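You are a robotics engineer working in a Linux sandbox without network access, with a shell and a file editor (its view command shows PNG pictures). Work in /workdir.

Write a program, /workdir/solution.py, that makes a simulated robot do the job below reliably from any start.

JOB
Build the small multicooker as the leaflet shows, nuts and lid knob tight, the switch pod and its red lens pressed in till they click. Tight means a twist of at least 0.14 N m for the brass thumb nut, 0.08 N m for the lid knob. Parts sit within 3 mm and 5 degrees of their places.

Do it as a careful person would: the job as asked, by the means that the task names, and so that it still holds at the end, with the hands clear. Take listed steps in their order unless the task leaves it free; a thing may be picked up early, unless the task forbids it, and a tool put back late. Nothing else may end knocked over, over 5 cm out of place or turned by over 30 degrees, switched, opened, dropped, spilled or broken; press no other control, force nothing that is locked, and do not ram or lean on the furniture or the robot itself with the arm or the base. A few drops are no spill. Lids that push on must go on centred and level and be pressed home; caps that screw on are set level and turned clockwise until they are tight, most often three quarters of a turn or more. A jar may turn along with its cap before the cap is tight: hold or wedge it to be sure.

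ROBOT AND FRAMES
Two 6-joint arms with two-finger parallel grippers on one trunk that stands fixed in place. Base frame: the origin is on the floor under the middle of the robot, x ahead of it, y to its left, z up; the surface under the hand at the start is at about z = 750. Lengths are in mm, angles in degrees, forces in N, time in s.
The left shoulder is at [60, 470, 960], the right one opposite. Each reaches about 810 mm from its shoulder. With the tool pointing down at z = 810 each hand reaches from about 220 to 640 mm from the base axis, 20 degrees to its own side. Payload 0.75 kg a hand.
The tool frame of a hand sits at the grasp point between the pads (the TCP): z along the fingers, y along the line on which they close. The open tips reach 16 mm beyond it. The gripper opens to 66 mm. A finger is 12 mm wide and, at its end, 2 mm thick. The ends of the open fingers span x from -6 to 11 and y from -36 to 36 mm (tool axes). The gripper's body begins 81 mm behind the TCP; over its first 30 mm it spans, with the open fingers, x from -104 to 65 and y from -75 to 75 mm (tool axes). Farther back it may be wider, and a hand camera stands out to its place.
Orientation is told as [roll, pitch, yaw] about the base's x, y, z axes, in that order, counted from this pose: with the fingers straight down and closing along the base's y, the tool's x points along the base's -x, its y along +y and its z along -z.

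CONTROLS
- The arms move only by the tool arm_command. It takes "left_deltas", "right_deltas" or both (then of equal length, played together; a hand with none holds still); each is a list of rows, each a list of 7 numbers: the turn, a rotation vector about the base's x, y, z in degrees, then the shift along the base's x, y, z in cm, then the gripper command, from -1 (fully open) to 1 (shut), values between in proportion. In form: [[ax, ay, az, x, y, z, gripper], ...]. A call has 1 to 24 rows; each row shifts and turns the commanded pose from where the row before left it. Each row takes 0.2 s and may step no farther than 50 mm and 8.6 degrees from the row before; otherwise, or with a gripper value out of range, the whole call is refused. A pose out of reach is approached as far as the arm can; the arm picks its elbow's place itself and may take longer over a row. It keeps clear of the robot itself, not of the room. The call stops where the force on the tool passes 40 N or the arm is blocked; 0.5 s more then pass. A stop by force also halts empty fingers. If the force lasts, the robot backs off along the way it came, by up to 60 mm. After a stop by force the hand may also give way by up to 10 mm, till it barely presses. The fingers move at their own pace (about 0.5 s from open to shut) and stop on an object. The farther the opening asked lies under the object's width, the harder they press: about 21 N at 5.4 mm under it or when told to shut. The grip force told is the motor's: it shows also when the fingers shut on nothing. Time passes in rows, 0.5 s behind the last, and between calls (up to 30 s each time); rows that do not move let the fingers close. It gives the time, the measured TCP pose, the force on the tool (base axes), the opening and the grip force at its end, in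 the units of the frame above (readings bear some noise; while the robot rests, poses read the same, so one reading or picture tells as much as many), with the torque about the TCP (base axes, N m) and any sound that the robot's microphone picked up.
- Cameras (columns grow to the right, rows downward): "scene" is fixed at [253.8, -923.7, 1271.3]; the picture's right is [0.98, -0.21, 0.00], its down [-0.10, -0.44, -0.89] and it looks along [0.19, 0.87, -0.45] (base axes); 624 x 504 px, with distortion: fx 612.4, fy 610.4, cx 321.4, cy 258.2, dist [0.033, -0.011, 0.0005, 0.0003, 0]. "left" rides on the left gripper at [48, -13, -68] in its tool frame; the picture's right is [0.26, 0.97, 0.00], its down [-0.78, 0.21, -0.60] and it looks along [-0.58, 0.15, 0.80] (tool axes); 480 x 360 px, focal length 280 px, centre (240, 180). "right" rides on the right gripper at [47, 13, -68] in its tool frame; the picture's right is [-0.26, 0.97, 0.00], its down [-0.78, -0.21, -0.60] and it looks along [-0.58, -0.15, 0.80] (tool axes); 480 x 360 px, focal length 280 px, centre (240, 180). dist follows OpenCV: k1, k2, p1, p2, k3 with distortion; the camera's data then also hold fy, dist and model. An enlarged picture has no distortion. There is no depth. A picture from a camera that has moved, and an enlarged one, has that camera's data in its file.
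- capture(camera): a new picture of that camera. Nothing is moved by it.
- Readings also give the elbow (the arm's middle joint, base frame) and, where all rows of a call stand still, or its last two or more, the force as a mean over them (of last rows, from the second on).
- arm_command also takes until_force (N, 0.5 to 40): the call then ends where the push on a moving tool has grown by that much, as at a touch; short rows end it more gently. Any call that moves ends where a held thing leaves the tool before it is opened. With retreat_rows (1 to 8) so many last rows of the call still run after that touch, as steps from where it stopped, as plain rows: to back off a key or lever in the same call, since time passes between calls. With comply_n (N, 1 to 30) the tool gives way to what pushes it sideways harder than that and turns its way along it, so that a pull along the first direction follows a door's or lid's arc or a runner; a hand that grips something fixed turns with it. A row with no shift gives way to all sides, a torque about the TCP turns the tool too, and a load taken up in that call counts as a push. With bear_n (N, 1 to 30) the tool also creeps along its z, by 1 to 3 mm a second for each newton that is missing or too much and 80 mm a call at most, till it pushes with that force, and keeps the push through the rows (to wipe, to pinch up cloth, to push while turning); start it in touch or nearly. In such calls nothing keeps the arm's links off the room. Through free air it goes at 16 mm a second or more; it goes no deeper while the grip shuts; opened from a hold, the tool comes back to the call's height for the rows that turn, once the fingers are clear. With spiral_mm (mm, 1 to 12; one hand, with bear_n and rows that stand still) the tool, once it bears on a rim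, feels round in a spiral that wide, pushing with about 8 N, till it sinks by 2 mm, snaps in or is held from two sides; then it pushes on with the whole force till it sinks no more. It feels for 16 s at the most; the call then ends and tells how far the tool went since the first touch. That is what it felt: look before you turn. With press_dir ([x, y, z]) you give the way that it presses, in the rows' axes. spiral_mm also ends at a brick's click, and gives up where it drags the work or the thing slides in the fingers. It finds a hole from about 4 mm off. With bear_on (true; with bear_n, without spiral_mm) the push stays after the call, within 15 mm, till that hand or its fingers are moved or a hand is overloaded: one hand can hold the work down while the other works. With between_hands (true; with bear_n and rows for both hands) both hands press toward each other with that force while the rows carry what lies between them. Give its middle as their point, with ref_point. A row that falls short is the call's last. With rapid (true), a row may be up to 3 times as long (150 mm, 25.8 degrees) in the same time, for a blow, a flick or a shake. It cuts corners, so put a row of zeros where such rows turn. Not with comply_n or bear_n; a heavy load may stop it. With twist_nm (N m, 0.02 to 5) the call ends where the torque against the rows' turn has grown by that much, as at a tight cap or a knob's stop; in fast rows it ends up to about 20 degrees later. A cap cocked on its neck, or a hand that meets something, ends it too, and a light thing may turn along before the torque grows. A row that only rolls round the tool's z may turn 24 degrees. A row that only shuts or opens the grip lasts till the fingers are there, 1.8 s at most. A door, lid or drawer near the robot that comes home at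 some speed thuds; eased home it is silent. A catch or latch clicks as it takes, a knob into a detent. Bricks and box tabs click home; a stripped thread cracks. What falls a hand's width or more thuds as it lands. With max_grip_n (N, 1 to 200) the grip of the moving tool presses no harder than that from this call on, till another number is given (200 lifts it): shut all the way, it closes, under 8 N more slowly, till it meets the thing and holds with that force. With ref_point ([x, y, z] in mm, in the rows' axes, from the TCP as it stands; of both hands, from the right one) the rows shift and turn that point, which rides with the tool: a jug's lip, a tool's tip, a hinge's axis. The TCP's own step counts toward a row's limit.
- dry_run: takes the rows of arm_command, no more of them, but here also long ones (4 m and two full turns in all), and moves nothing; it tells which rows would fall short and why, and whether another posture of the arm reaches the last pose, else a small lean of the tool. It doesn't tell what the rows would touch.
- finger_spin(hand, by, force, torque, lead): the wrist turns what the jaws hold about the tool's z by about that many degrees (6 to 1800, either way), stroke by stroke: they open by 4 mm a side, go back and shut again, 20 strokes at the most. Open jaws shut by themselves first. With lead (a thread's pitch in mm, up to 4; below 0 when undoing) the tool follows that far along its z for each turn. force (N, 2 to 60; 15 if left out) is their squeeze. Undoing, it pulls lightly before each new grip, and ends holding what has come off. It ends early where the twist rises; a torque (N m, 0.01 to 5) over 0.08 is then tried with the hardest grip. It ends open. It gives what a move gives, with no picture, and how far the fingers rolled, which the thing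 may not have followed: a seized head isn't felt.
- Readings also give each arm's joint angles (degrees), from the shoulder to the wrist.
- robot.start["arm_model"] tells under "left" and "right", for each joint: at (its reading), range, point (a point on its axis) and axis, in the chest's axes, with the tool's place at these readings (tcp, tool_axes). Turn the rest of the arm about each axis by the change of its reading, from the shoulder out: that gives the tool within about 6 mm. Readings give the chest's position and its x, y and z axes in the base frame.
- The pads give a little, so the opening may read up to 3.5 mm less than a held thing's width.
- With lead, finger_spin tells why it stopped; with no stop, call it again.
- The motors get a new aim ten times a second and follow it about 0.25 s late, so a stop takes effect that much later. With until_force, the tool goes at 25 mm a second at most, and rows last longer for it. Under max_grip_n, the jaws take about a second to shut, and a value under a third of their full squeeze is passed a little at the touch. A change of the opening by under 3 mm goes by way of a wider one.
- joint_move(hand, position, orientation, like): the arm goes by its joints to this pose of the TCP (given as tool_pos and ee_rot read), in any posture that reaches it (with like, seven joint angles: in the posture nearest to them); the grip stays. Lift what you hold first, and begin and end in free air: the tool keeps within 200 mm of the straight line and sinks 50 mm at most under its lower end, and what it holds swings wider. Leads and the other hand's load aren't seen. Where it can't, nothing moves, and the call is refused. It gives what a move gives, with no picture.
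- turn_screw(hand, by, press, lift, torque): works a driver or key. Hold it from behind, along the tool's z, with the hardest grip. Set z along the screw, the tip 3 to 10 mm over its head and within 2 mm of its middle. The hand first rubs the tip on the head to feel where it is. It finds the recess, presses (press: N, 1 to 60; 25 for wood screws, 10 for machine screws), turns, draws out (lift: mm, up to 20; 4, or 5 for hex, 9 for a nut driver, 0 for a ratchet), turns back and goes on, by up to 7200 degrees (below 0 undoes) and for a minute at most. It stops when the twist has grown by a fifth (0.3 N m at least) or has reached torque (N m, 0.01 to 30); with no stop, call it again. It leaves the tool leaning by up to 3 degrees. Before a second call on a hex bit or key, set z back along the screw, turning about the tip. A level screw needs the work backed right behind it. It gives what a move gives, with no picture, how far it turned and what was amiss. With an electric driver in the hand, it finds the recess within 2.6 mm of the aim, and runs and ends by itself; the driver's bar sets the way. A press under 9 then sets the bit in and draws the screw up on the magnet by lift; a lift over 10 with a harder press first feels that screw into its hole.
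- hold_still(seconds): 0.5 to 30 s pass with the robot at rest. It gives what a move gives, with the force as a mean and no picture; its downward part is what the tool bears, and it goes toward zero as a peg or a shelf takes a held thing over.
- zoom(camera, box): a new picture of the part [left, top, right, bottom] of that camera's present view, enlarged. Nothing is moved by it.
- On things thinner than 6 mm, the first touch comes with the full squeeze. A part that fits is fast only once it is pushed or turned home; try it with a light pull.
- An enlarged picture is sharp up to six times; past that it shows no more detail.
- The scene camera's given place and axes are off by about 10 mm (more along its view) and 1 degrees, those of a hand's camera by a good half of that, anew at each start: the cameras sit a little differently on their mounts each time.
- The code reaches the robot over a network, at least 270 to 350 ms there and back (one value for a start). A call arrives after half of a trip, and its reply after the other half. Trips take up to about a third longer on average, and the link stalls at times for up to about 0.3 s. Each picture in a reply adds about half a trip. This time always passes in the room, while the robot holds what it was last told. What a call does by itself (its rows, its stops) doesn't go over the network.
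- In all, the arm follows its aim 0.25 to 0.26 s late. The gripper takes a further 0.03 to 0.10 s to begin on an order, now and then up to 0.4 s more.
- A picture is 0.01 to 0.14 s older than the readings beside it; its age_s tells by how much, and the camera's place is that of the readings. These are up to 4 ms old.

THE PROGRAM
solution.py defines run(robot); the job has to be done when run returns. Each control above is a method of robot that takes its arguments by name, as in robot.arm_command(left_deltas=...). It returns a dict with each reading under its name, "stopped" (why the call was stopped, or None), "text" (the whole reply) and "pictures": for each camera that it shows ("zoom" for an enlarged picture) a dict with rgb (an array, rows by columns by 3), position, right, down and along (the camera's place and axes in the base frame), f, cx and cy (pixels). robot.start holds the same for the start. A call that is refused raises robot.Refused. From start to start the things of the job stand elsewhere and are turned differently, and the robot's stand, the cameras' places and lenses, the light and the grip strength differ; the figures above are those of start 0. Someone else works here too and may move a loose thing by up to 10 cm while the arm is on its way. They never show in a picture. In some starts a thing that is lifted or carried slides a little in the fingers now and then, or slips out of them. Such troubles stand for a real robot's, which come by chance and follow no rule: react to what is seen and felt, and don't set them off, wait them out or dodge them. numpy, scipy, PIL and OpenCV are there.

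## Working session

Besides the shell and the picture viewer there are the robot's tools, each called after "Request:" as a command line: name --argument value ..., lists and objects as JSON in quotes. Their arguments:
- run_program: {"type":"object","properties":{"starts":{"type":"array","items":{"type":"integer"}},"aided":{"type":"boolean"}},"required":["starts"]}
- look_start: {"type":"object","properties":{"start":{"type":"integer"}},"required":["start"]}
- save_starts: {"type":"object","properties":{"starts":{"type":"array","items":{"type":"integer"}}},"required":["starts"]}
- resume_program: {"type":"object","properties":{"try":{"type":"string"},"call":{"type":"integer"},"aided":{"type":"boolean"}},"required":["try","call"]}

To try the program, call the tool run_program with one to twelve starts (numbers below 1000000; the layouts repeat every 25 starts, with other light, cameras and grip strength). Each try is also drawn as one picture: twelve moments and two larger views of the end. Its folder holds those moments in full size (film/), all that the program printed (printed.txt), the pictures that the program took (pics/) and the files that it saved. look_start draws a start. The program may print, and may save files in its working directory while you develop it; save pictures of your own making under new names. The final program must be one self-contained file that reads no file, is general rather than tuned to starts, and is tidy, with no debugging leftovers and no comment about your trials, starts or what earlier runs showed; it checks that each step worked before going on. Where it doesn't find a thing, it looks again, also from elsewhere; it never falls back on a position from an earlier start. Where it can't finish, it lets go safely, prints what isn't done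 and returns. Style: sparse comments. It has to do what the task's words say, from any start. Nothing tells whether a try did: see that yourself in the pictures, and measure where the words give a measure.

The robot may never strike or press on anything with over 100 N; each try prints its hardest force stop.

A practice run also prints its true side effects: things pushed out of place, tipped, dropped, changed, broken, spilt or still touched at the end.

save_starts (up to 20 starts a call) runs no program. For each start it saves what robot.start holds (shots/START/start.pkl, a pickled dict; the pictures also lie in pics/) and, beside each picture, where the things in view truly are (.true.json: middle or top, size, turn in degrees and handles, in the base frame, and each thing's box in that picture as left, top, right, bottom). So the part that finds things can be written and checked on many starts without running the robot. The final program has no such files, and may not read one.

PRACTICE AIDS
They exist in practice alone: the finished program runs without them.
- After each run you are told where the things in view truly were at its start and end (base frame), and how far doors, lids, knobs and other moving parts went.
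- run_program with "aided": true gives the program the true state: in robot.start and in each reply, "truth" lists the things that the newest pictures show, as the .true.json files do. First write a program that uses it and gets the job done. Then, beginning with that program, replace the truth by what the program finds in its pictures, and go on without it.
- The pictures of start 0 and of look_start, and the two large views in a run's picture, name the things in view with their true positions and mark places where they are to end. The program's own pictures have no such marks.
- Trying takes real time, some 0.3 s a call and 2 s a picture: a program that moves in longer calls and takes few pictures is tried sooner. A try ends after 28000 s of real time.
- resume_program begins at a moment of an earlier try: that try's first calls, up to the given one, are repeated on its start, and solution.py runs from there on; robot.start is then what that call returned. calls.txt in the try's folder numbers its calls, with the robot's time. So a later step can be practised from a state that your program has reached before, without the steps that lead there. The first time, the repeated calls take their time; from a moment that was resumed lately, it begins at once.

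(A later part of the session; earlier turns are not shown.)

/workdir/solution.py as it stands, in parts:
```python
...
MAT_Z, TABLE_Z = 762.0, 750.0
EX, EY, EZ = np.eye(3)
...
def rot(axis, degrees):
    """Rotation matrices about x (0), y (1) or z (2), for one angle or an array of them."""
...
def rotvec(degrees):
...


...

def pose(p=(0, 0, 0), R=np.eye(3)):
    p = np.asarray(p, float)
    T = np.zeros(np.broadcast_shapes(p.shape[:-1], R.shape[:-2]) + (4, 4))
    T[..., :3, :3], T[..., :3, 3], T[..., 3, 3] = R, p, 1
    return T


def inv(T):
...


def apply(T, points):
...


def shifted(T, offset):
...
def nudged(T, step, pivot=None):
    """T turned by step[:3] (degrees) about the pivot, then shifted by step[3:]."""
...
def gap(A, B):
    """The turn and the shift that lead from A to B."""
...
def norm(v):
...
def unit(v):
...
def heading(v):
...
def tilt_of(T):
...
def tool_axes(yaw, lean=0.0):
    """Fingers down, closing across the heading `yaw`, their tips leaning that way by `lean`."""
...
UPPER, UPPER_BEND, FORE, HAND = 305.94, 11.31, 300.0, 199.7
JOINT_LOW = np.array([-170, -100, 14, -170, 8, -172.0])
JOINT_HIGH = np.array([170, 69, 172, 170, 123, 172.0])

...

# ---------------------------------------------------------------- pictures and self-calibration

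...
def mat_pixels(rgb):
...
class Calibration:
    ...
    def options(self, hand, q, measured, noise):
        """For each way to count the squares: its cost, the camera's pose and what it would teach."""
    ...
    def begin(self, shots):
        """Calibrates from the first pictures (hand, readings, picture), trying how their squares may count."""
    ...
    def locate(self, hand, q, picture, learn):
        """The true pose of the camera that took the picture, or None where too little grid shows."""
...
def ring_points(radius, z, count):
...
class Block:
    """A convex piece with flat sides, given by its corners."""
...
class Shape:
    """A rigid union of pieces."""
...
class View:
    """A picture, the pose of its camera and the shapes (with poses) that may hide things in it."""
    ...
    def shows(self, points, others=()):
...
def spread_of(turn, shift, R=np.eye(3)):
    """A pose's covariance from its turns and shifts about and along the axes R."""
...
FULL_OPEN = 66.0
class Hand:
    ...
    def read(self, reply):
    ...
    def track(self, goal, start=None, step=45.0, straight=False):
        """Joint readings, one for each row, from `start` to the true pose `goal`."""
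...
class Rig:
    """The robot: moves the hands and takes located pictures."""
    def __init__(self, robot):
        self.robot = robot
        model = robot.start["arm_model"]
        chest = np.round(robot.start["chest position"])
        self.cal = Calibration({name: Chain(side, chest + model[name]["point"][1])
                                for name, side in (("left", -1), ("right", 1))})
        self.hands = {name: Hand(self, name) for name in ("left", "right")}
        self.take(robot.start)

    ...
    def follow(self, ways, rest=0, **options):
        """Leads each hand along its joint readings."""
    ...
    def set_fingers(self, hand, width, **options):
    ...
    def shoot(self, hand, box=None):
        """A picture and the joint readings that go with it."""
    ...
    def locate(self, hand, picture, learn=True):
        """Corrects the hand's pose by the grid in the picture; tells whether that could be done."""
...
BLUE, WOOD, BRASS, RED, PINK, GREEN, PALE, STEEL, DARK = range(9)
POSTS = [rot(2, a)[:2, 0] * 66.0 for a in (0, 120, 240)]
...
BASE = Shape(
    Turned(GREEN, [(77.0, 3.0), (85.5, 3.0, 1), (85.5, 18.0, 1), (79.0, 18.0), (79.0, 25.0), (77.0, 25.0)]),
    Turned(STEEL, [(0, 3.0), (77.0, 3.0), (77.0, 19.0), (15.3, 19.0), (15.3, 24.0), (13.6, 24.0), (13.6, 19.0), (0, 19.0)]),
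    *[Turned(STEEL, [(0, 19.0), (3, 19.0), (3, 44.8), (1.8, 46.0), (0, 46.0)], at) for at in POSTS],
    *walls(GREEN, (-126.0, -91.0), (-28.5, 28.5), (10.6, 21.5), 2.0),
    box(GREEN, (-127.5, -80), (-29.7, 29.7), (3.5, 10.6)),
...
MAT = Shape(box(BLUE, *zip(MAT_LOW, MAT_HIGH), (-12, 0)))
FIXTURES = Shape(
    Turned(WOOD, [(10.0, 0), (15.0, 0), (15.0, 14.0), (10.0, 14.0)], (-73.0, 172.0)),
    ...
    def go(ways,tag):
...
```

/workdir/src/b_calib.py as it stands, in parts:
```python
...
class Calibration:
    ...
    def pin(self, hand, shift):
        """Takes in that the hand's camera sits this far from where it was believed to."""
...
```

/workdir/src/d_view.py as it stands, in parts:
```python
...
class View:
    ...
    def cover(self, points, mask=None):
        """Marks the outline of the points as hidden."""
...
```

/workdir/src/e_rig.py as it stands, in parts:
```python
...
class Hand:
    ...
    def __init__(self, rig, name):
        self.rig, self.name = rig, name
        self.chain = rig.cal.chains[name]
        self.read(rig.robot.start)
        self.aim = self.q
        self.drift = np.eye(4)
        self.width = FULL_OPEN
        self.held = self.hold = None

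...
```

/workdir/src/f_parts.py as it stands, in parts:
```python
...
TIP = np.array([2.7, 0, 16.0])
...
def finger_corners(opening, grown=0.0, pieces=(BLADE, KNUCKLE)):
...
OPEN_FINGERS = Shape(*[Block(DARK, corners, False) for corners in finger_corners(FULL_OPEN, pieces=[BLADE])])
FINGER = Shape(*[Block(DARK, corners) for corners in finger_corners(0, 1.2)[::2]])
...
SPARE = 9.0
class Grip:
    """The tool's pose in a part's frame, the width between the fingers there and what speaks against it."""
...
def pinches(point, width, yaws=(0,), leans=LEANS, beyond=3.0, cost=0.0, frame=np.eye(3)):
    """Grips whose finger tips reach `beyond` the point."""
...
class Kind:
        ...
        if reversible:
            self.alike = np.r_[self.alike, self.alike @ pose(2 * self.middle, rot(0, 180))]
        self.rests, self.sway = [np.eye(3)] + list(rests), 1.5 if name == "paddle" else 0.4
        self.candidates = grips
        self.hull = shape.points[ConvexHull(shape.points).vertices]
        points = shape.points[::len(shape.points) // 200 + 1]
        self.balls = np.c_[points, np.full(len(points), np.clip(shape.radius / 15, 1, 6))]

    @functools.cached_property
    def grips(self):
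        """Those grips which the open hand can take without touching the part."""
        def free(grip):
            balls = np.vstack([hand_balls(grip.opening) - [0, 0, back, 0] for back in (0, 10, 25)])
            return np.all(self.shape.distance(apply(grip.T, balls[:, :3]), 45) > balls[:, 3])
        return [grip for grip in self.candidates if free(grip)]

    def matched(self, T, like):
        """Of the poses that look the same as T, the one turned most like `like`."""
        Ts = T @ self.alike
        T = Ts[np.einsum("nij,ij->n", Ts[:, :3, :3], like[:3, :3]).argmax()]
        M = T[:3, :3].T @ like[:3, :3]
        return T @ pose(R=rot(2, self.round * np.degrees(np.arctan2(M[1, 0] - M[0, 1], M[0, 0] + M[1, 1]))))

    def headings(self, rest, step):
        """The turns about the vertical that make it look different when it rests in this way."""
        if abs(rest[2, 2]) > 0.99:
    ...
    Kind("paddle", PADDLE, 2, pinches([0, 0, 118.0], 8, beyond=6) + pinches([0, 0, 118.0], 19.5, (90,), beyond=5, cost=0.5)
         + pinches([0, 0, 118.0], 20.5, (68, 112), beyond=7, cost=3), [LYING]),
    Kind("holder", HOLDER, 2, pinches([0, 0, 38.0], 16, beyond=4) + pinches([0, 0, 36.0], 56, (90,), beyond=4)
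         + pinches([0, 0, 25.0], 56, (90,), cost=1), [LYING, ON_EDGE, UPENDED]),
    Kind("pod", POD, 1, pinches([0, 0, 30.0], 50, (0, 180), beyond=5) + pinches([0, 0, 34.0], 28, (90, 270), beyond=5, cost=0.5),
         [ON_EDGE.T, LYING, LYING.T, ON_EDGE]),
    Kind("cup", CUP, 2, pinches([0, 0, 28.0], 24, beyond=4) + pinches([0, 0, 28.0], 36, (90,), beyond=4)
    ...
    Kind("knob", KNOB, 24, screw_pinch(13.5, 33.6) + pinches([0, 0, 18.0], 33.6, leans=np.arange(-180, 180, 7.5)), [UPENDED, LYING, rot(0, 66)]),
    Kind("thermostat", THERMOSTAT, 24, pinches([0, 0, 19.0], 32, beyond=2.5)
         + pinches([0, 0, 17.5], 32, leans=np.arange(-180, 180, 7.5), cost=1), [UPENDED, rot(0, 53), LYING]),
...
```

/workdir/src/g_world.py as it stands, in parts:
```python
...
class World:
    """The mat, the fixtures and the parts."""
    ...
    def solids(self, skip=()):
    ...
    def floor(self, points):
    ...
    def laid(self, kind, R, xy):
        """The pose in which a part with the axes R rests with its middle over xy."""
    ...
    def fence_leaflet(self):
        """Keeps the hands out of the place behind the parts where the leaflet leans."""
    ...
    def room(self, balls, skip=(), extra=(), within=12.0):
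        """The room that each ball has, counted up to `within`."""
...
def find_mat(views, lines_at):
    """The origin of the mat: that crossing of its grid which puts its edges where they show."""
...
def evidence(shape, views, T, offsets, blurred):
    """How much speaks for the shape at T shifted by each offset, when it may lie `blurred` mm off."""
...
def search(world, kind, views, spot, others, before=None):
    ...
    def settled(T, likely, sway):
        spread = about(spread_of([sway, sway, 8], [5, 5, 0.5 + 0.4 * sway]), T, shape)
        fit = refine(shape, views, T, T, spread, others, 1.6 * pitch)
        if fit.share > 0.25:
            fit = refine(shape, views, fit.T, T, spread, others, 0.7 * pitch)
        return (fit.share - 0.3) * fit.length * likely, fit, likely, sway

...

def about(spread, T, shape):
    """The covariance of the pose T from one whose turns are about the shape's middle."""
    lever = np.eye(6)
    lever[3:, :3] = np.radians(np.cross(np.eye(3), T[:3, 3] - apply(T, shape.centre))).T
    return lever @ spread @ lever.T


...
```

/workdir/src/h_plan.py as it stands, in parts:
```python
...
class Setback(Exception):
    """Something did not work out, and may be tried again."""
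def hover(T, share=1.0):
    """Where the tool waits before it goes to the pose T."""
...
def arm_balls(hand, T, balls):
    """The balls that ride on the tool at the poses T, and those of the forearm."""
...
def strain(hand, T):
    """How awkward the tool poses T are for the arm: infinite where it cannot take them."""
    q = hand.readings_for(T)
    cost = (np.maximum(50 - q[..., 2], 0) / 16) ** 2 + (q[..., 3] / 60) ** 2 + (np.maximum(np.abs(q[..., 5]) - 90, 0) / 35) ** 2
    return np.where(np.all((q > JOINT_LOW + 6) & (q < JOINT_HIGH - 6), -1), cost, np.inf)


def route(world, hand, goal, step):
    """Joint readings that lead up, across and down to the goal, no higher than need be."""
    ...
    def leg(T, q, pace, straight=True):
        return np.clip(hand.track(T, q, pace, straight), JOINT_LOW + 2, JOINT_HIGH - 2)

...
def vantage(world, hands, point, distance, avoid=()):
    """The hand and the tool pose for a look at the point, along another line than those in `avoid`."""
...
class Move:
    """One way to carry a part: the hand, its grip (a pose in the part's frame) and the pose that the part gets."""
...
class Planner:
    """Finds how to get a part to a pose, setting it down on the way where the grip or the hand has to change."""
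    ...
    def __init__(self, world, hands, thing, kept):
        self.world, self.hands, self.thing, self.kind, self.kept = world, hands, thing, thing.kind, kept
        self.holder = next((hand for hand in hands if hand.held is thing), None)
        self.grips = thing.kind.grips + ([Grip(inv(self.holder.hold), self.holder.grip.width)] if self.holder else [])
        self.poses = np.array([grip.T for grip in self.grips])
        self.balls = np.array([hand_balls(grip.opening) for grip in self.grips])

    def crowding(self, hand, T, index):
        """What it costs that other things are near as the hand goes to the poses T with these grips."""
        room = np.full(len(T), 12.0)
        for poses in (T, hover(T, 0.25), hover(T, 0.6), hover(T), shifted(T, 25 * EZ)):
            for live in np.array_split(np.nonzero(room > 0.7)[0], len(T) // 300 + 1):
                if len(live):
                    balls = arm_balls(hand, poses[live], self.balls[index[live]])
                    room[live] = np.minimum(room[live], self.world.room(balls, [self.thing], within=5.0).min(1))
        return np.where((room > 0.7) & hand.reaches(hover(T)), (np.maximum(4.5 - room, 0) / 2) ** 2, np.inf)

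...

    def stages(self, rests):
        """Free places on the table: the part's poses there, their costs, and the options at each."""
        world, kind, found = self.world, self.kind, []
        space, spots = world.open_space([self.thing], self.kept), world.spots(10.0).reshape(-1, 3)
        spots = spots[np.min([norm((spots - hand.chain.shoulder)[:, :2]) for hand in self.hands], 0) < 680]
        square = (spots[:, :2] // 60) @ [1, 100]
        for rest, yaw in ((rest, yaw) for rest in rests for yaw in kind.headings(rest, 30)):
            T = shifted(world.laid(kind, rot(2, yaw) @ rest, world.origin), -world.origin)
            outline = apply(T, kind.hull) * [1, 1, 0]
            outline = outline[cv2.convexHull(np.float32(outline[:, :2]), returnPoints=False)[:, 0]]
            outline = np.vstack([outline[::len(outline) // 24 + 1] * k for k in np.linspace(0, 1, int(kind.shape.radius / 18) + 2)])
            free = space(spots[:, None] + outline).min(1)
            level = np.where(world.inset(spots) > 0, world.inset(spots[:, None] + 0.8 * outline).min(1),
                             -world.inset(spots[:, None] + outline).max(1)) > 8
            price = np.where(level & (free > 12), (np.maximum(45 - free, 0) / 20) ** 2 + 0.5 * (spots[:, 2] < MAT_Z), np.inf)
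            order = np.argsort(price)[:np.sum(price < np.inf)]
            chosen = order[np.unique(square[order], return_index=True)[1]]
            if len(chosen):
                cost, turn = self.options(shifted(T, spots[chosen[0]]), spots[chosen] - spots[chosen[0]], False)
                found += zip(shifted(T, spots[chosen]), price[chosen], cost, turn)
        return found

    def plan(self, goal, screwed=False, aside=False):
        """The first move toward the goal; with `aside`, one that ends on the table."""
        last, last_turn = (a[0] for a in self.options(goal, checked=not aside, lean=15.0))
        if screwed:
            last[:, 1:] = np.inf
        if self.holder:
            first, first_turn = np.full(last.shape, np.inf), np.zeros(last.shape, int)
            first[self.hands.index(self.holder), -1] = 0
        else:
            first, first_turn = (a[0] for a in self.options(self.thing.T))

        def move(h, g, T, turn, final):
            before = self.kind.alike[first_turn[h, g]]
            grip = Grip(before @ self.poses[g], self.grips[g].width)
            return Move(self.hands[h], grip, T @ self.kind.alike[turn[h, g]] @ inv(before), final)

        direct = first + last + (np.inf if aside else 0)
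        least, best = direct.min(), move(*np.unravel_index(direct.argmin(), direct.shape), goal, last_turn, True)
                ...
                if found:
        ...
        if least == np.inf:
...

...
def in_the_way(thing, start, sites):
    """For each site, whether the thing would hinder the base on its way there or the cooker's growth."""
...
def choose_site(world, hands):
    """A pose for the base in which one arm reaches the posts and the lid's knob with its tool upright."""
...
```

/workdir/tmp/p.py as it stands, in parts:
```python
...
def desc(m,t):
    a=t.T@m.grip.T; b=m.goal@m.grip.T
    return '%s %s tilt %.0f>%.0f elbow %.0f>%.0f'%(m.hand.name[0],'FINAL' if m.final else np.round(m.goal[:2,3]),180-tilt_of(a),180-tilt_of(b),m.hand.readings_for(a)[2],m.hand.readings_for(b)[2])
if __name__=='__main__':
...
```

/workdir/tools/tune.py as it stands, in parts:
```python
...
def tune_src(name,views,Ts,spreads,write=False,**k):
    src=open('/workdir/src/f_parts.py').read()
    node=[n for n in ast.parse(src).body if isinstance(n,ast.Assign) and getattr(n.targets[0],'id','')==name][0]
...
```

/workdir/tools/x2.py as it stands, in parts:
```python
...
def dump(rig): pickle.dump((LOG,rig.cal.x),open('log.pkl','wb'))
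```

```bash
cd /workdir && cat > tools/ed.py <<'E'
def sub(f,a,b,n=1):
    f=f if '/' in f else __import__('glob').glob('/workdir/src/'+f+'_*.py')[0]
    s=open(f).read(); assert s.count(a)>=1,(f,a); open(f,'w').write(s.replace(a,b,n))
def between(f,a,b,new):
    f=f if '/' in f else __import__('glob').glob('/workdir/src/'+f+'_*.py')[0]
    s=open(f).read(); i=s.index(a); j=s.index(b,i) if b else len(s); open(f,'w').write(s[:i]+new+s[j:])
E
python - <<'E'
exec(open('tools/ed.py').read())
sub('a','''JOINT_LOW = np.array([-170, -100, 14, -170, 8, -172.0])
JOINT_HIGH = np.array([170, 69, 172, 170, 123, 172.0])''','''JOINT_LOW = np.array([-170, -100, 16, -165, 10, -170.0])
JOINT_HIGH = np.array([170, 70, 170, 165, 122, 170.0])''')
sub('h','''    cost = (np.maximum(50 - q[..., 2], 0) / 16) ** 2 + (q[..., 3] / 60) ** 2 + (np.maximum(np.abs(q[..., 5]) - 90, 0) / 35) ** 2
    return np.where(np.all((q > JOINT_LOW + 6) & (q < JOINT_HIGH - 6), -1), cost, np.inf)''','''    beyond = np.maximum(np.maximum([-120, -80, 50, 0, 30, -90] - q, q - [120, 58, 150, 0, 110, 90]), 0)
    cost = np.sum((beyond / [30, 6, 16, 60, 12, 35]) ** 2, -1)
    return np.where(np.all((q > JOINT_LOW + 0.5) & (q < JOINT_HIGH - 0.5), -1), cost, np.inf)''')
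sub('h','JOINT_LOW + 2, JOINT_HIGH - 2)','JOINT_LOW, JOINT_HIGH)')
sub('h','''        self.holder = next(''','''        self.ignored = [thing]
        self.holder = next(''')
sub('h','self.world.room(balls, [self.thing], within=5.0)','self.world.room(balls, self.ignored, within=5.0)')
sub('h','''    def stages(self''','''    def blockers(self):
        """The loose things that keep every hand from the part, and the outline of the room that the hand then needs."""
        thing = self.thing
        near = [t for t in self.world.things if t is not thing and t.T is not None and not t.built
                and norm(t.middle - thing.middle) < t.shape.radius + 200]
        near.sort(key=lambda t: t.shape.radius)
        self.ignored = [thing] + near
        if self.options(thing.T)[0].min() == np.inf:
            raise Setback("no hand can get at the %s" % thing.kind.name)
        for other in near[::-1]:
            self.ignored.remove(other)
            if self.options(thing.T)[0].min() == np.inf:
                self.ignored.append(other)
        cost, turn = (a[0] for a in self.options(thing.T))
        h, g = np.unravel_index(cost.argmin(), cost.shape)
        T = thing.T @ self.kind.alike[turn[h, g]] @ self.poses[g]
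        balls = arm_balls(self.hands[h], T, self.balls[g])[:-4]
        return self.ignored[1:], np.vstack([balls[:, :3] + (balls[:, 3:] + 5) * out for out in ring_points(1, 0, 8)])

    def stages(self''')
sub('h','''        if self.holder:
            first, first_turn = np.full(last.shape, np.inf), np.zeros(last.shape, int)
            first[self.hands.index(self.holder), -1] = 0
        else:
            first, first_turn = (a[0] for a in self.options(self.thing.T))
''','''        first, first_turn = self.first
''')
sub('h','''    def blockers(self):''','''    @functools.cached_property
    def first(self):
        """The options for taking the part from where it is."""
        if self.holder is None:
            return [a[0] for a in self.options(self.thing.T)]
        cost = np.full((len(self.hands), len(self.grips)), np.inf)
        cost[self.hands.index(self.holder), -1] = 0
        return cost, np.zeros(cost.shape, int)

    def blockers(self):''')
sub('g','''def about(spread, T, shape):
    """The covariance of the pose T from one whose turns are about the shape's middle."""''','''def about(spread, T, pivot):
    """The covariance of the pose T from one whose turns are about the pivot."""''')
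sub('g','T[:3, 3] - apply(T, shape.centre))).T','T[:3, 3] - pivot)).T')
sub('g','0.5 + 0.4 * sway]), T, shape)','0.5 + 0.4 * sway]), T, apply(T, shape.centre))')
sub('f','''pinches([0, 0, 118.0], 20.5, (68, 112), beyond=7, cost=3)''','''pinches([0, 0, 120.0], 20.5, (79, 101), beyond=6, cost=2)
         + pinches([0, 0, 120.0], 21, (68, 112), beyond=7, cost=4) + pinches([0, 0, 120.0], 21, (60, 120), beyond=8, cost=7)''')
sub('f','''pinches([0, 0, 34.0], 28, (90, 270), beyond=5, cost=0.5),''','''pinches([0, 0, 34.0], 28, (90, 270), beyond=5, cost=0.5)
         + pinches([0, 0, 34.0], 33, (70, 110, 250, 290), cost=8) + pinches([0, 0, 34.0], 55, (-18, 18, 162, 198), cost=8),''')
E
cat > src/i_skills.py <<'E'


# ---------------------------------------------------------------- looking, taking and setting down

# For the left camera: its place, the heading of its sight and its angle from the vertical.
SURVEY = [(290, 420, 1050, 5, 22), (290, 220, 1060, 0, 22), (300, 30, 1040, -10, 28), (500, 150, 1050, 60, 22),
          (560, 480, 1050, -70, 15), (620, 230, 1040, -140, 8), (600, 480, 1050, 130, 8)]
SURVEY_PAIRS = [(0, 2), (1, 1), (2, 0), (3, 4), (5, 6), (4, 3), (6, 5)]


def parking(hand):
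    return pose([340, -hand.chain.side * 530, 1010], tool_axes(0))


def demand(condition, complaint):
    if not condition:
        raise Setback(complaint)


class Worker:
    """Moves one arm at a time, finds the parts, takes them and sets them down."""

    def __init__(self, robot):
        self.rig = Rig(robot)
        self.hands, self.world, self.white = self.rig.hands, None, {}

    # ---- moving

    def travel(self, hand, goal):
        for mover, T in [(other, parking(other)) for other in self.hands if other is not hand] + [(hand, goal)]:
            if mover is hand or norm(gap(mover.tool, T)) > 25:
                mover.drift = np.eye(4)
                stopped = self.rig.follow({mover: route(self.world, mover, T, 30.0 if mover.held else 45.0)})
                demand(not stopped, stopped)

    def line(self, hand, goal, step=12.0, **options):
        stopped = self.rig.line(hand, goal, step, **options)
        demand(not stopped, stopped)

    def settle(self, hand, goal, step=12.0, tolerance=0.8, point=TIP):
        """Brings a point that rides on the tool to where it is at the goal; returns what is left."""
        for _ in range(3):
            self.line(hand, goal, step, point=apply(goal, point))
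            left = apply(goal, point) - apply(hand.tool, point)
            if norm(left) < tolerance or norm(left) > 3:
                break
        return left

    # ---- looking

    def view_of(self, hand, picture, camera):
        view, tool = View(picture, camera, self.white[hand]), camera @ inv(self.rig.cal.mount(hand.name))
        if hand.held:
            view.hiders = [(FINGER, tool @ np.diag([1, side, 1, 1]) @ pose(EY * (hand.opening + 1) / 2)) for side in (1, -1)]
        else:
            for corners in finger_corners(hand.opening, 2.0):
                view.cover(apply(tool, corners))
        return view

    def look(self, hand):
        picture = self.rig.shoot(hand)
        self.rig.locate(hand, picture, learn=hand.held is None)
        return self.view_of(hand, picture, hand.camera)

    def look_closely(self, hand, point, radius):
        """An enlarged view of what lies within the radius of the point."""
        lens = self.rig.robot.start["pictures"][hand.name]
        local, frame = apply(inv(hand.camera), point), np.array(lens["rgb"].shape[1::-1]) / 2
        half = frame * np.clip(radius * lens["f"] / local[2] / frame[1], 1 / 6, 1)
        middle = np.clip(local[:2] / local[2] * lens["f"] + [lens["cx"], lens["cy"]], half, 2 * frame - half)
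        picture = self.rig.shoot(hand, np.r_[middle - half, middle + half] if half[0] < frame[0] else None)
        return self.view_of(hand, picture, hand.camera)

    def look_at(self, point, distance, avoid=()):
        """Goes to look at the point; returns the hand and its line of sight."""
        hand, T, sight = vantage(self.world, [hand for hand in self.hands if hand.held is None], point, distance, avoid)
        hand.width = FULL_OPEN
        self.travel(hand, T)
        return hand, sight

    def survey(self):
        """Calibrates both arms on the mat's grid and finds the mat and all parts."""
        rig, cal, shots = self.rig, self.rig.cal, []
        for lower in (0, 35):
            for pair in SURVEY_PAIRS:
                ways = {}
                for hand, (x, y, z, towards, slant) in zip(self.hands, (SURVEY[k] for k in pair)):
                    side = -hand.chain.side
                    camera = pose([x, side * y, z - lower], rot(2, side * towards) @ rot(1, 180 - slant) @ rot(2, 90))
                    ways[hand] = hand.track(camera @ inv(cal.mount(hand.name)))
                rig.follow(ways)
                shots += [(hand, hand.q, rig.shoot(hand)) for hand in self.hands]
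            if min(cal.begin([(hand.name, q, picture) for hand, q, picture in shots]).values()) > 2:
                break
        else:
            raise Setback("the mat's grid does not show")
        rig.follow({hand: hand.track(parking(hand)) for hand in self.hands})
        for hand in self.hands:
            pictures = [picture for h, _, picture in shots if h is hand]
            self.white[hand] = np.median(np.log(4.0 + np.vstack([p["rgb"][mat_pixels(np.float32(p["rgb"]))] for p in pictures])), 0)
            mount, T = cal.mount(hand.name), np.eye(4)
            fingers = View(dict(pictures[0], rgb=np.uint8(np.median([p["rgb"] for p in pictures], 0))), mount)
            for reach in (6, 3, 1.5):
                fit = refine(OPEN_FINGERS, [fingers], T, np.eye(4), about(spread_of(0.3, 3), T, mount[:3, 3]), reach=reach)
                T = fit.T
            if fit.share > 0.8:
                cal.pin(hand.name, TIP - apply(T, TIP))
        views = []
        for hand, q, picture in shots:
            camera = cal.locate(hand.name, q, picture, False)
            views.append(self.view_of(hand, picture, cal.camera(hand.name, q)[0] if camera is None else camera))
        self.world = World(find_mat(views, cal.x[30:]))
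        self.find(self.world.things, views)
        self.world.fence_leaflet()

    def find(self, things, views, near=None):
        """Finds these parts in the views, and takes more where too little shows; first about `near`, if given."""
        world, spots, probed = self.world, self.world.spots(25.0).reshape(-1, 3) + 8 * EZ, []
        for thing in things:
            thing.T = None
        unseen, area, fresh, hunches = np.ones(len(spots), bool), (None, 0.0), list(views), []
        for _ in range(30):
            for thing in [thing for thing in things if thing.T is None and fresh]:
                stand = thing.kind.name == "paddle" and area[0] is None
                merit, T = detect(world, thing, views, *((world.origin + STAND, 30.0) if stand else area))
                if merit > (0.32 if thing.shape.radius > 30 or area[1] == 25 else 0.45):
                    thing.T = T
                elif merit > 0.15:
                    hunches.append((merit, thing, apply(T, thing.kind.middle)))
            missing = [thing for thing in things if thing.T is None]
            if not missing:
                return
            for view in fresh:
                unseen &= ~(view.shows(spots, world.solids()) & (norm(spots - view.camera[:3, 3]) < 1.5 * view.f))
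            hunches = sorted((h for h in hunches if h[1].T is None and all(norm(h[2] - p) > 15 for p in probed)), key=lambda h: -h[0])
            wanted = unseen * (1 + 30 * (norm(spots - near) < 130) if near is not None else 1)
            worth = (norm(spots[:, None] - spots) < 110) @ wanted * unseen
            close = hunches and (hunches[0][0] > 0.3 or worth.max() < 8)
            if not close and not unseen.any():
                break
            point = hunches[0][2] if close else near if near is not None and not views else spots[worth.argmax()]
            unseen &= norm(spots - point) > 40
            probed.append(point)
            try:
                hand, _ = self.look_at(point, max(190, 3 * hunches[0][1].shape.radius) if close else 290)
            except Setback:
                fresh = []
                continue
            fresh = [self.look(hand)] + ([self.look_closely(hand, point, hunches[0][1].shape.radius + 25)] if close else [])
            views, area = views + fresh, (point, 25 if close else 220)
        raise Setback("the %s cannot be found" % missing[0].kind.name)

    def confirm(self, thing, hand):
        """Measures the part under the hand anew; tells whether it still is where it was thought to be."""
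        before, shape, others = thing.T, thing.shape, self.world.solids([thing])
        views = [self.look(hand)]
        if shape.radius > 60:
            spread = about(spread_of([0.6, 0.6, 1.5], [2.5, 2.5, 1]), before, apply(hand.tool, TIP))
            fit = refine(shape, views, refine(shape, views, before, before, spread, others, 4.0).T, before, spread, others)
            found = fit.share > 0.42
        else:
            views.append(self.look_closely(hand, thing.middle, shape.radius + 12))
            merit, fit = search(self.world, thing.kind, views, np.r_[thing.middle[:2], self.world.floor(thing.middle)], others, before)
            found = merit > 0.33
        if not found:
            self.find([thing], views[:1], thing.middle)
            return False
        thing.T = thing.kind.matched(fit.T, before)
        return norm(gap(before, thing.T) / [8, 8, 8, 8, 8, 4]) < 1

    def size_up(self, hand, views, others):
        """Measures how the part sits in the hand."""
        shape, tool, pivot = hand.held.shape, hand.tool, apply(hand.tool, TIP - 3 * EZ)
        before = tool @ hand.hold

        def fitted(T, loose):
            spread = about(spread_of(np.array([1.2, 2.5, 1.2]) * loose, np.array([1.0, 0.4, 1.0]) * loose, tool[:3, :3]), T, pivot)
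            return refine(shape, views, refine(shape, views, T, T, spread, others, 1.5 + shape.radius / 30).T, T, spread, others, 1.0)

        fit = fitted(before, 1)
        if fit.share < 0.6:
            offsets = np.array(list(itertools.product(np.arange(-9, 10, 1.5), [0], np.arange(-6, 13, 1.5)))) @ tool[:3, :3].T
            Ts = [nudged(before, np.r_[tool[:3, :3] @ [a, b, 0], 0, 0, 0], pivot)
                  for a in ((-6, -3, 0, 3, 6) if shape.radius > 60 else (0,)) for b in range(-30, 31, 5)]
            scores = np.array([evidence(shape, views, T, offsets, 1.0) for T in Ts])
            fits = [fitted(shifted(Ts[k], offsets[scores[k].argmax()]), 2) for k in np.argsort(-scores.max(1))[:3]]
            fit = max([fit] + fits, key=lambda f: f.share - 0.05 * (f is not fit))
        demand(fit.share > 0.33, "the %s does not show in the hand" % hand.held.kind.name)
        hand.hold = inv(tool) @ fit.T
        return fit

    # ---- handling

    def pick(self, thing, move):
        """Takes the part, unless it has moved; tells whether it did."""
        hand, grip = move.hand, move.grip
        hand.width = grip.opening
        self.travel(hand, hover(thing.T @ grip.T))
        if not self.confirm(thing, hand):
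            return False
        goal = thing.T @ grip.T
        self.settle(hand, hover(goal, 0.3), 20.0, 1.2)
        left = self.settle(hand, goal, 8.0)
        demand(norm(left) < 2.5, "the fingers do not get round the %s" % thing.kind.name)
        self.rig.set_fingers(hand, 0)
        demand(grip.width - 6 < hand.opening < grip.width + 3, "the fingers missed the %s" % thing.kind.name)
        hand.held, hand.grip = thing, grip
        hand.hold = shifted(inv(grip.T), left @ goal[:3, :3] * [1, 0, 1])
        return True

    def release(self, hand):
        thing, tool = hand.held, hand.tool
        thing.T = tool @ hand.hold
        self.rig.set_fingers(hand, hand.grip.opening)
        hand.held = None
        self.line(hand, hover(tool, 0.25), 6.0, rest=0, touching=True)
        self.line(hand, hover(tool), 20.0)

    def lay(self, thing, move):
        """Sets the held part down on the table."""
        hand = move.hand
        self.travel(hand, shifted(move.goal, 14 * EZ) @ inv(hand.hold))
        self.size_up(hand, [self.look_closely(hand, apply(hand.tool @ hand.hold, thing.kind.middle), thing.shape.radius + 12)],
                     self.world.solids([thing]))
        goal = thing.kind.matched(move.goal, hand.tool @ hand.hold)
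        self.line(hand, shifted(goal, 6 * EZ) @ inv(hand.hold), 8.0, rest=0)
        self.line(hand, shifted(goal, -1.2 * EZ) @ inv(hand.hold), 3.0, touching=True)
        self.release(hand)
        thing.T = goal
E
cat > src/j_job.py <<'E'


# ---------------------------------------------------------------- the job

class Step:
    """A part, the part that takes it and its seat there.

    `entry` is the height over the seat at which it goes in, `free` that at which it is let go.
    """

    def __init__(self, name, parent, seat, entry, free=0.0, twist=0.0, click=False):
        self.name, self.parent, self.seat, self.entry = name, parent, pose(seat), entry
        self.free, self.twist, self.click = free, twist, click


STEPS = [Step("spring", "base", (0, 0, 19.1), 5),
         *[Step("spacer", "base", (*post, 19.1), 27) for post in POSTS],
         Step("plate", "base", (0, 0, 33.3), 12.8),
         *[Step("nut", "base", (*post, 38.3), 7.8, 6, twist=0.14) for post in POSTS],
         Step("thermostat", "plate", (0, 0, -10.1), 12, 9),
         Step("shell", "base", (0, 0, 19.0), 7),
         Step("pod", "base", (-108, 0, 10.2), 10, 3, click=True),
         Step("lens", "pod", (0, 0, 35.0), 10.5, 3, click=True),
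         Step("pot", "shell", (0, 0, 28.3), 60),
         Step("lid", "pot", (0, 0, 70.0), 6),
         Step("knob", "lid", (0, 0, 31.7), 9.3, 7, twist=0.08),
         Step("cup", "shell", (0, 101.1, 31.5), 15),
         Step("holder", "shell", (0, -98.9, 31.5), 15),
         Step("paddle", "holder", (0, 0, 2.0), 44)]


def seat_in_base(name):
    if name == "base":
        return np.eye(4)
    step = next(step for step in STEPS if step.name == name)
    return seat_in_base(step.parent) @ step.seat


class Job(Worker):
    """Builds the cooker."""

    def __init__(self, robot):
        super().__init__(robot)
        self.site, self.kept, self.done = None, [], 0

    def insist(self, action, *arguments):
        """Does something, and tries again after a setback."""
        for left in range(5, -1, -1):
            try:
                return action(*arguments)
            except Setback as setback:
                print("Setback: %s" % setback)
                if not left:
                    raise
                self.regain()

    def regain(self):
        """Frees the hands after a setback, and finds again what they have lost."""
        for hand in self.hands:
            lost = hand.held if hand.held and hand.opening < hand.grip.width - 6 else None
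            where = apply(hand.tool, TIP)
            if lost:
                hand.held, lost.T = None, None
            if hand.held is None and hand.width == 0:
                self.rig.set_fingers(hand, hand.opening + SPARE)
            if where[2] < 960:
                self.rig.line(hand, shifted(hand.tool, 25 * EZ) if hand.held else hover(hand.tool), touching=True)
            if lost:
                self.find([lost], [], np.r_[where[:2], MAT_Z])

    def fetch(self, thing, goal, screwed=False, aside=False):
        """Takes the part in the grip that gets it to the goal; with `aside`, only sets it down out of the way."""
        for _ in range(10):
            planner = Planner(self.world, self.hands, thing, self.kept)
            if planner.first[0].min() == np.inf:
                self.clear(*planner.blockers())
                continue
            move = planner.plan(goal(), screwed, aside)
            if planner.holder or self.pick(thing, move):
                if move.final:
                    return move
                self.lay(thing, move)
                if aside:
                    return None
        raise Setback("the %s does not get nearer to its place" % thing.kind.name)

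    def clear(self, things, outline):
        """Sets these things down outside the outline."""
        kept, self.kept = self.kept, self.kept + [outline]
        try:
            for thing in things:
                name = thing.kind.name
                self.fetch(thing, lambda: self.site @ seat_in_base(name), name in ("nut", "knob"), True)
        finally:
            self.kept = kept

    def place_base(self):
        """Slides the base to where one arm can work all round it."""
        world, base = self.world, self.world.all("base")[0]
        self.site = choose_site(world, self.hands)
        self.kept = [apply(self.site, np.r_[ring_points(125, 0, 24), BASE.points[::20]])]
        for _ in range(12):
            if norm(gap(base.T, self.site)) < 8:
                self.site, base.built = base.T, True
                return
            way = np.vstack([apply(T, BASE.points[::20]) for T in (base.T, self.site)])
            crowd = [t for t in world.things if t.kind.name not in ("base", "paddle") and in_the_way(t, base.T, self.site[None])[0]]
            if crowd:
                self.clear(sorted(crowd, key=lambda t: t.shape.radius)[:1], way)
            else:
                self.slide(base)
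        raise Setback("the base does not get to its place")

    def slide(self, base):
        planner, whole = Planner(self.world, self.hands, base, self.kept), gap(base.T, self.site)
        costs = np.array([planner.options(nudged(base.T, whole * share))[0][0] for share in np.linspace(0, 1, 7)])
        costs = costs[0] + np.maximum.accumulate(costs)[2:] + np.linspace(16, 0, 5)[:, None, None]
        demand(costs.min() < np.inf, "no hand can slide the base")
        k, h, g = np.unravel_index(costs.argmin(), costs.shape)
        hand, goal = self.hands[h], nudged(base.T, whole * (k + 2) / 6)
        if self.pick(base, Move(hand, planner.grips[g], goal, True)):
            try:
                self.line(hand, goal @ inv(hand.hold), 10.0, touching=True)
            finally:
                self.release(hand)
                base.T = self.world.laid(base.kind, rot(2, heading(base.T[:3, 0])), base.middle)
            self.confirm(base, hand)

    def find_parent(self, step, views, others, loose=1.0):
        """Measures the part that has the step's seat, and lets all that is built follow it; returns the seat's pose."""
        parent = self.world.all(step.parent)[0]
        others = [(shape, T) for shape, T in others if shape is not parent.shape]
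        spread = about(spread_of([0.25, 0.25, 0.6], np.array([1.5, 1.5, 0.6]) * loose), parent.T, apply(parent.T, step.seat[:3, 3]))
        fit = refine(parent.shape, views, parent.T, parent.T, spread, others, 3.0 * loose)
        fit = refine(parent.shape, views, fit.T, parent.T, spread, others, 1.0)
        demand(fit.share > 0.3, "the %s does not show" % step.parent)
        change, pivot = gap(parent.T, fit.T) * [0, 0, 1, 1, 1, 0], parent.T[:3, 3]
        for thing in self.world.things:
            if thing.built:
                thing.T = nudged(thing.T, change, pivot)
        return fit.T @ step.seat

    def line_up(self, step, hand):
        """Brings the held part just over its seat, looking at both; returns the seat's pose."""
        thing = hand.held
        for look in range(5):
            T = hand.tool @ hand.hold
            radius = thing.shape.radius + 10
            views = [self.look(hand)] if look == 0 or radius > 50 else []
            if radius <= 50:
                views.append(self.look_closely(hand, apply(T, thing.kind.middle) - 5 * EZ, radius))
            self.size_up(hand, views[-1:], self.world.solids([thing]))
            T = hand.tool @ hand.hold
            seat = thing.kind.matched(self.find_parent(step, views, self.world.solids([thing]) + [(thing.shape, T)]), T)
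            target = shifted(seat, (step.entry + 3) * EZ)
            if step.twist:
                target = pose(target[:3, 3], turn_to(hand.tool[:3, 2], -EZ) @ T[:3, :3])
            off = gap(T, target)
            if look and norm(off[3:5]) + np.radians(norm(off[:3])) * thing.shape.radius / 2 < 0.6 + 0.15 * look:
                break
            self.line(hand, target @ inv(hand.hold), 6.0, point=target[:3, 3])
        return seat, target

    def insert(self, step, hand):
        """Lowers the held part onto its seat."""
        seat, target = self.line_up(step, hand)
        for depth in [step.entry - 6] * int(step.entry - step.free > 14) + [step.free - 2]:
            goal = shifted(target, EZ * (depth - step.entry - 3))
            self.line(hand, goal @ inv(hand.hold), 2.5 if depth > step.entry - 15 else 5.0, point=goal[:3, 3], touching=True)
            height = (hand.tool @ hand.hold)[2, 3] - seat[2, 3]
            demand(height < max(depth, step.free) + 2.5, "the %s does not go in" % step.name)

    def inspect(self, step, thing, hand):
        """How far the part lies from its seat."""
        views = [self.look_closely(hand, thing.middle, thing.shape.radius + 14)]
        seat = thing.kind.matched(self.find_parent(step, views, self.world.solids()), thing.T)
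        fits = []
        for height in np.arange(0, step.entry + 3, 4.0):
            T = shifted(seat, EZ * height)
            spread = about(spread_of([2, 2, 2], [1.0, 1.0, 2.5]), T, apply(T, thing.kind.middle))
            fits.append(refine(thing.shape, views, T, T, spread, self.world.solids([thing]), 2.0))
        fit = max(fits, key=lambda f: f.share)
        fit = refine(thing.shape, views, fit.T, fit.T, spread, self.world.solids([thing]), 1.0)
        return seat, fit

    def build(self, step):
        parent = self.world.all(step.parent)[0]
        loose = [thing for thing in self.world.all(step.name) if not thing.built]
        held = [hand.held for hand in self.hands if hand.held in loose]
        thing = (held or sorted(loose, key=lambda t: norm(t.middle - parent.middle)))[0]
        move = self.fetch(thing, lambda: shifted(parent.T @ step.seat, step.free * EZ), step.twist > 0)
        hand = move.hand
        self.travel(hand, shifted(move.goal, (step.entry - step.free + 12) * EZ) @ inv(hand.hold))
        self.insert(step, hand)
        if step.twist:
            self.screw(step, hand)
        self.release(hand)
        seat, fit = self.inspect(step, thing, hand)
        off = gap(seat, fit.T)
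        if fit.share < 0.35 or norm(off[3:]) > 3 or norm(off[:3]) > 5:
            raise Setback("the %s is not on its seat" % step.name)
        thing.T, thing.built = thing.kind.matched(shifted(parent.T @ step.seat, off[3:] * [1, 1, 0]), seat), True

    def work(self):
        if self.world is None:
            self.survey()
        if not self.world.all("base")[0].built:
            self.insist(self.place_base)
        for step in STEPS[self.done:]:
            self.insist(self.build, step)
            self.done += 1


def run(robot):
    job = Job(robot)
    try:
        job.work()
    except Setback as setback:
        print("Not done: %s" % setback)
E
python - <<'E'
exec(open('tools/ed.py').read())
sub('a','''def pose(''','''def turn_to(a, b):
    """The least turn that brings the direction a to b."""
    return rotvec(unit(np.cross(a, b)) * np.degrees(np.arctan2(norm(np.cross(a, b)), a @ b)))


def pose(''')
sub('f','''FIXTURES = Shape(''','''STAND = np.array([149.0, 0, 0])
FIXTURES = Shape(''')
sub('e','self.held = self.hold = None','self.held = self.hold = self.grip = None')
E
cat > tools/dbg.py <<'E'
import pickle as _pk, time as _tm, base64 as _b64, traceback as _tb
LOG=[]; CALL=[0]; STOP=99; RESUME=None
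np.set_printoptions(suppress=True,precision=1,linewidth=200)
_out=open('trace.txt','w')
def say(*a): print('%4d'%CALL[0],*a,file=_out,flush=True)
_print=print
def print(*a,**k):
    _print(*a,**k)
    if 'file' not in k: say('##',*a)
class Counting:
    def __init__(s,r): s._r=r; s.start=r.start; s.Refused=r.Refused
    def __getattr__(s,n):
        def f(**k):
            CALL[0]+=1; r=getattr(s._r,n)(**k); s.last=r
            if r.get('stopped'): say('STOPPED',n,r['stopped'])
            snd=[l for l in r['text'].split('\n') if 'sound' in l.lower() or 'heard' in l.lower()]
            if snd: say('SOUND',snd)
            return r
        return f
def state(job):
    W=job.world
    return dict(call=CALL[0],x=job.rig.cal.x,P=job.rig.cal.P,hands=[(h.aim,h.drift,h.width,job.white[h],W.things.index(h.held) if h.held else None,h.hold,(h.grip.T,h.grip.width) if h.grip else None) for h in job.hands],origin=W.origin,things=[(t.T,t.built) for t in W.things],leaflet=W.leaflet.corners if W.leaflet else None,site=job.site,kept=job.kept,done=job.done,lens={n:{k:(v if k!='rgb' else v.shape) for k,v in p.items()} for n,p in job.rig.robot.start['pictures'].items()},model=job.rig.robot.start['arm_model'])
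def restore(job,S):
    job.rig.cal.x,job.rig.cal.P=S['x'],S['P']; W=job.world=World(S['origin']); W.leaflet=Block(PALE,S['leaflet']) if S['leaflet'] is not None else None
    for t,(T,b) in zip(W.things,S['things']): t.T,t.built=T,b
    for h,(aim,drift,width,white,held,hold,grip) in zip(job.hands,S['hands']):
        h.aim,h.drift,h.width,job.white[h],h.hold=aim,drift,width,white,hold; h.held=None if held is None else W.things[held]; h.grip=Grip(*grip) if grip else None
    job.site,job.kept,job.done=S['site'],S['kept'],S['done']; CALL[0]=S['call']
def hook(cls,name,after=None,before=None):
    f=getattr(cls,name)
    def g(self,*a,**k):
        c=before(self,*a,**k) if before else None
        r=f(self,*a,**k)
        if after: after(self,r,c,*a,**k)
        return r
    setattr(cls,name,g)
def save(job,tag):
    _pk.dump(state(job),open('state_%d.pkl'%CALL[0],'wb')); say('=====',tag,'t=%.0f cpu=%.0f wall=%.0f'%(job.rig.reply['time_s'],_tm.process_time(),_tm.time()-T0))
def _view(self,v,c,hand,picture,camera):
    v.call=CALL[0]; W=self.world
    LOG.append(dict(call=picture.get('call',CALL[0]),hand=hand.name,camera=camera,f=v.f,middle=v.middle,white=v.white,opening=hand.opening,tool=camera@inv(self.rig.cal.mount(hand.name)),held=W.things.index(hand.held) if hand.held else None,hold=hand.hold,q=hand.q,things=[t.T for t in W.things] if W else None))
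hook(Worker,'view_of',_view)
hook(Rig,'shoot',lambda s,r,c,*a,**k:r.update(call=CALL[0]))
hook(Worker,'travel',lambda s,r,c,h,G:say('travel',h.name,G[:3,3].round(),'err',gap(G,h.tool)))
hook(Worker,'settle',lambda s,r,c,h,*a,**k:say('  settle',r,CALL[0]-c),lambda *a,**k:CALL[0])
hook(Worker,'confirm',lambda s,r,c,t,h:say('confirm',t.kind.name,r,gap(c,t.T),'tilt %.0f'%tilt_of(t.T),'drift',gap(inv(h.drift)@h.tool,h.tool)),lambda s,t,h:t.T)
hook(Worker,'size_up',lambda s,r,c,h,*a:say('  size_up %.2f'%r.share,'len %d'%r.length,gap(inv(h.grip.T),h.hold),'open %.1f'%h.opening))
hook(Worker,'pick',lambda s,r,c,t,m:say('picked',r,'open %.1f of %.1f'%(m.hand.opening,m.grip.width)),lambda s,t,m:say('PICK',t.kind.name,m.hand.name,t.middle.round(),'tilt %.0f'%(180-tilt_of(t.T@m.grip.T)),'->','seat' if m.final else m.goal[:3,3].round(),'tilt %.0f'%(180-tilt_of(m.goal@m.grip.T))))
hook(Worker,'find',lambda s,r,c,ts,*a:say('found',[(t.kind.name,*t.middle.round().astype(int).tolist(),round(tilt_of(t.T))) for t in ts]))
hook(Job,'build',lambda s,r,c,st:say('built',st.name),lambda s,st:(save(s,st.name),s.done<STOP or 1/0))
hook(Job,'place_base',lambda s,r,c:say('site',s.site[:3,3],heading(s.site[:3,0]).round(1),'origin',s.world.origin),lambda s:save(s,'base'))
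hook(Job,'inspect',lambda s,r,c,*a:say('inspect %.2f'%r[1].share,gap(r[0],r[1].T)))
hook(Job,'line_up',lambda s,r,c,st,h:say('lined up',gap(h.tool@h.hold,r[1])))
_refine=refine; LAST=[None]
def refine(*a,**k):
    LAST[0]=_refine(*a,**k); return LAST[0]
hook(Job,'find_parent',lambda s,r,c,st,*a:say('  parent %.2f'%LAST[0].share,'len %d'%LAST[0].length,gap(c,r)),lambda s,st,*a:s.world.all(st.parent)[0].T@st.seat)
def _line(s,r,c,h,G,*a,**k):
    if k.get('touching'): say('  touch',gap(G,h.tool),'F',h.force)
hook(Rig,'line',_line)
_detect=detect
def detect(w,t,*a,**k):
    r=_detect(w,t,*a,**k)
    if r[0]<.45: say('  detect',t.kind.name,'%.2f'%r[0],None if r[1] is None else r[1][:3,3].round())
    return r
_search=search
def search(w,kind,views,spot,others,before=None):
    r=_search(w,kind,views,spot,others,before)
    if before is not None and r[1]: say('  search %.2f share %.2f'%(r[0],r[1].share))
    return r
def run(robot):
    global T0; T0=_tm.time()
    robot=Counting(robot)
    if RESUME:
        S=_pk.loads(_b64.b64decode(RESUME)); robot.start=dict(robot.start,arm_model=S['model'],pictures={n:dict(p,rgb=np.zeros(p['rgb'],np.uint8)) for n,p in S['lens'].items()})
    job=Job(robot)
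    if RESUME: restore(job,S)
    try: main(job)
    except Setback as e: print('Not done:',e)
    except ZeroDivisionError: pass
    except Exception: print(_tb.format_exc()[-900:])
    finally:
        _pk.dump(LOG,open('log.pkl','wb'))
        if job.world: save(job,'end')
        _print('done',job.done,'calls',CALL[0],'t=%.0f cpu=%.0f wall=%.0f'%(job.rig.reply['time_s'],_tm.process_time(),_tm.time()-T0))
def main(job): job.work()
E
cat > tools/build.py <<'E'
import sys,glob,base64
src=''.join(open(f).read() for f in sorted(glob.glob('/workdir/src/*.py')))
for extra in sys.argv[1:]:
    if extra.endswith('.pkl'): src+='\nRESUME=%r\n'%base64.b64encode(open(extra,'rb').read())
    elif '=' in extra: src+='\n'+extra+'\n'
    else: src+='\n\n'+open(extra).read()
open('/workdir/solution.py','w').write(src)
compile(src,'solution.py','exec'); print(len(src.splitlines()),'lines')
E
python tmp/q.py; python tools/build.py tools/dbg.py STOP=5
```

```text
0 [449.  30.] front 208 
1 [497. -21.] front 244 paddle [646. -21.] d738 7/7/7 | pod [ 697. -121.] d727 inf/inf/10
2 [391.  80.] front 220 
3 [447.  30.] front 228 
4 [ 393. -172.] front 263 
5 [494.  78.] front 233 thermostat [695. 196.] d692 6/6/2
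6 [398. -71.] front 247 spacer [620. 198.] d622 inf/inf/1
7 [442. -71.] front 257 spring [630. -56.] d704 inf/inf/3 | spacer [648.  36.] d730 inf/inf/6 | spacer [682. 190.] d682 inf/inf/2
8 [ 503. -112.] front 265 holder [ 713. -471.] d653 inf/inf/inf | pod [ 731. -185.] d729 inf/inf/5 | spring [661. -41.] d738 inf/inf/7
9 [547.  31.] front 208 paddle [688.  28.] d768 inf/inf/inf | knob [ 773. -314.] d730 inf/inf/6 | thermostat [666. -32.] d748 inf/inf/8
10 [498.  78.] front 242 
11 [ 393. -120.] front 260 thermostat [ 629. -116.] d670 inf/4/1
2127 lines
```

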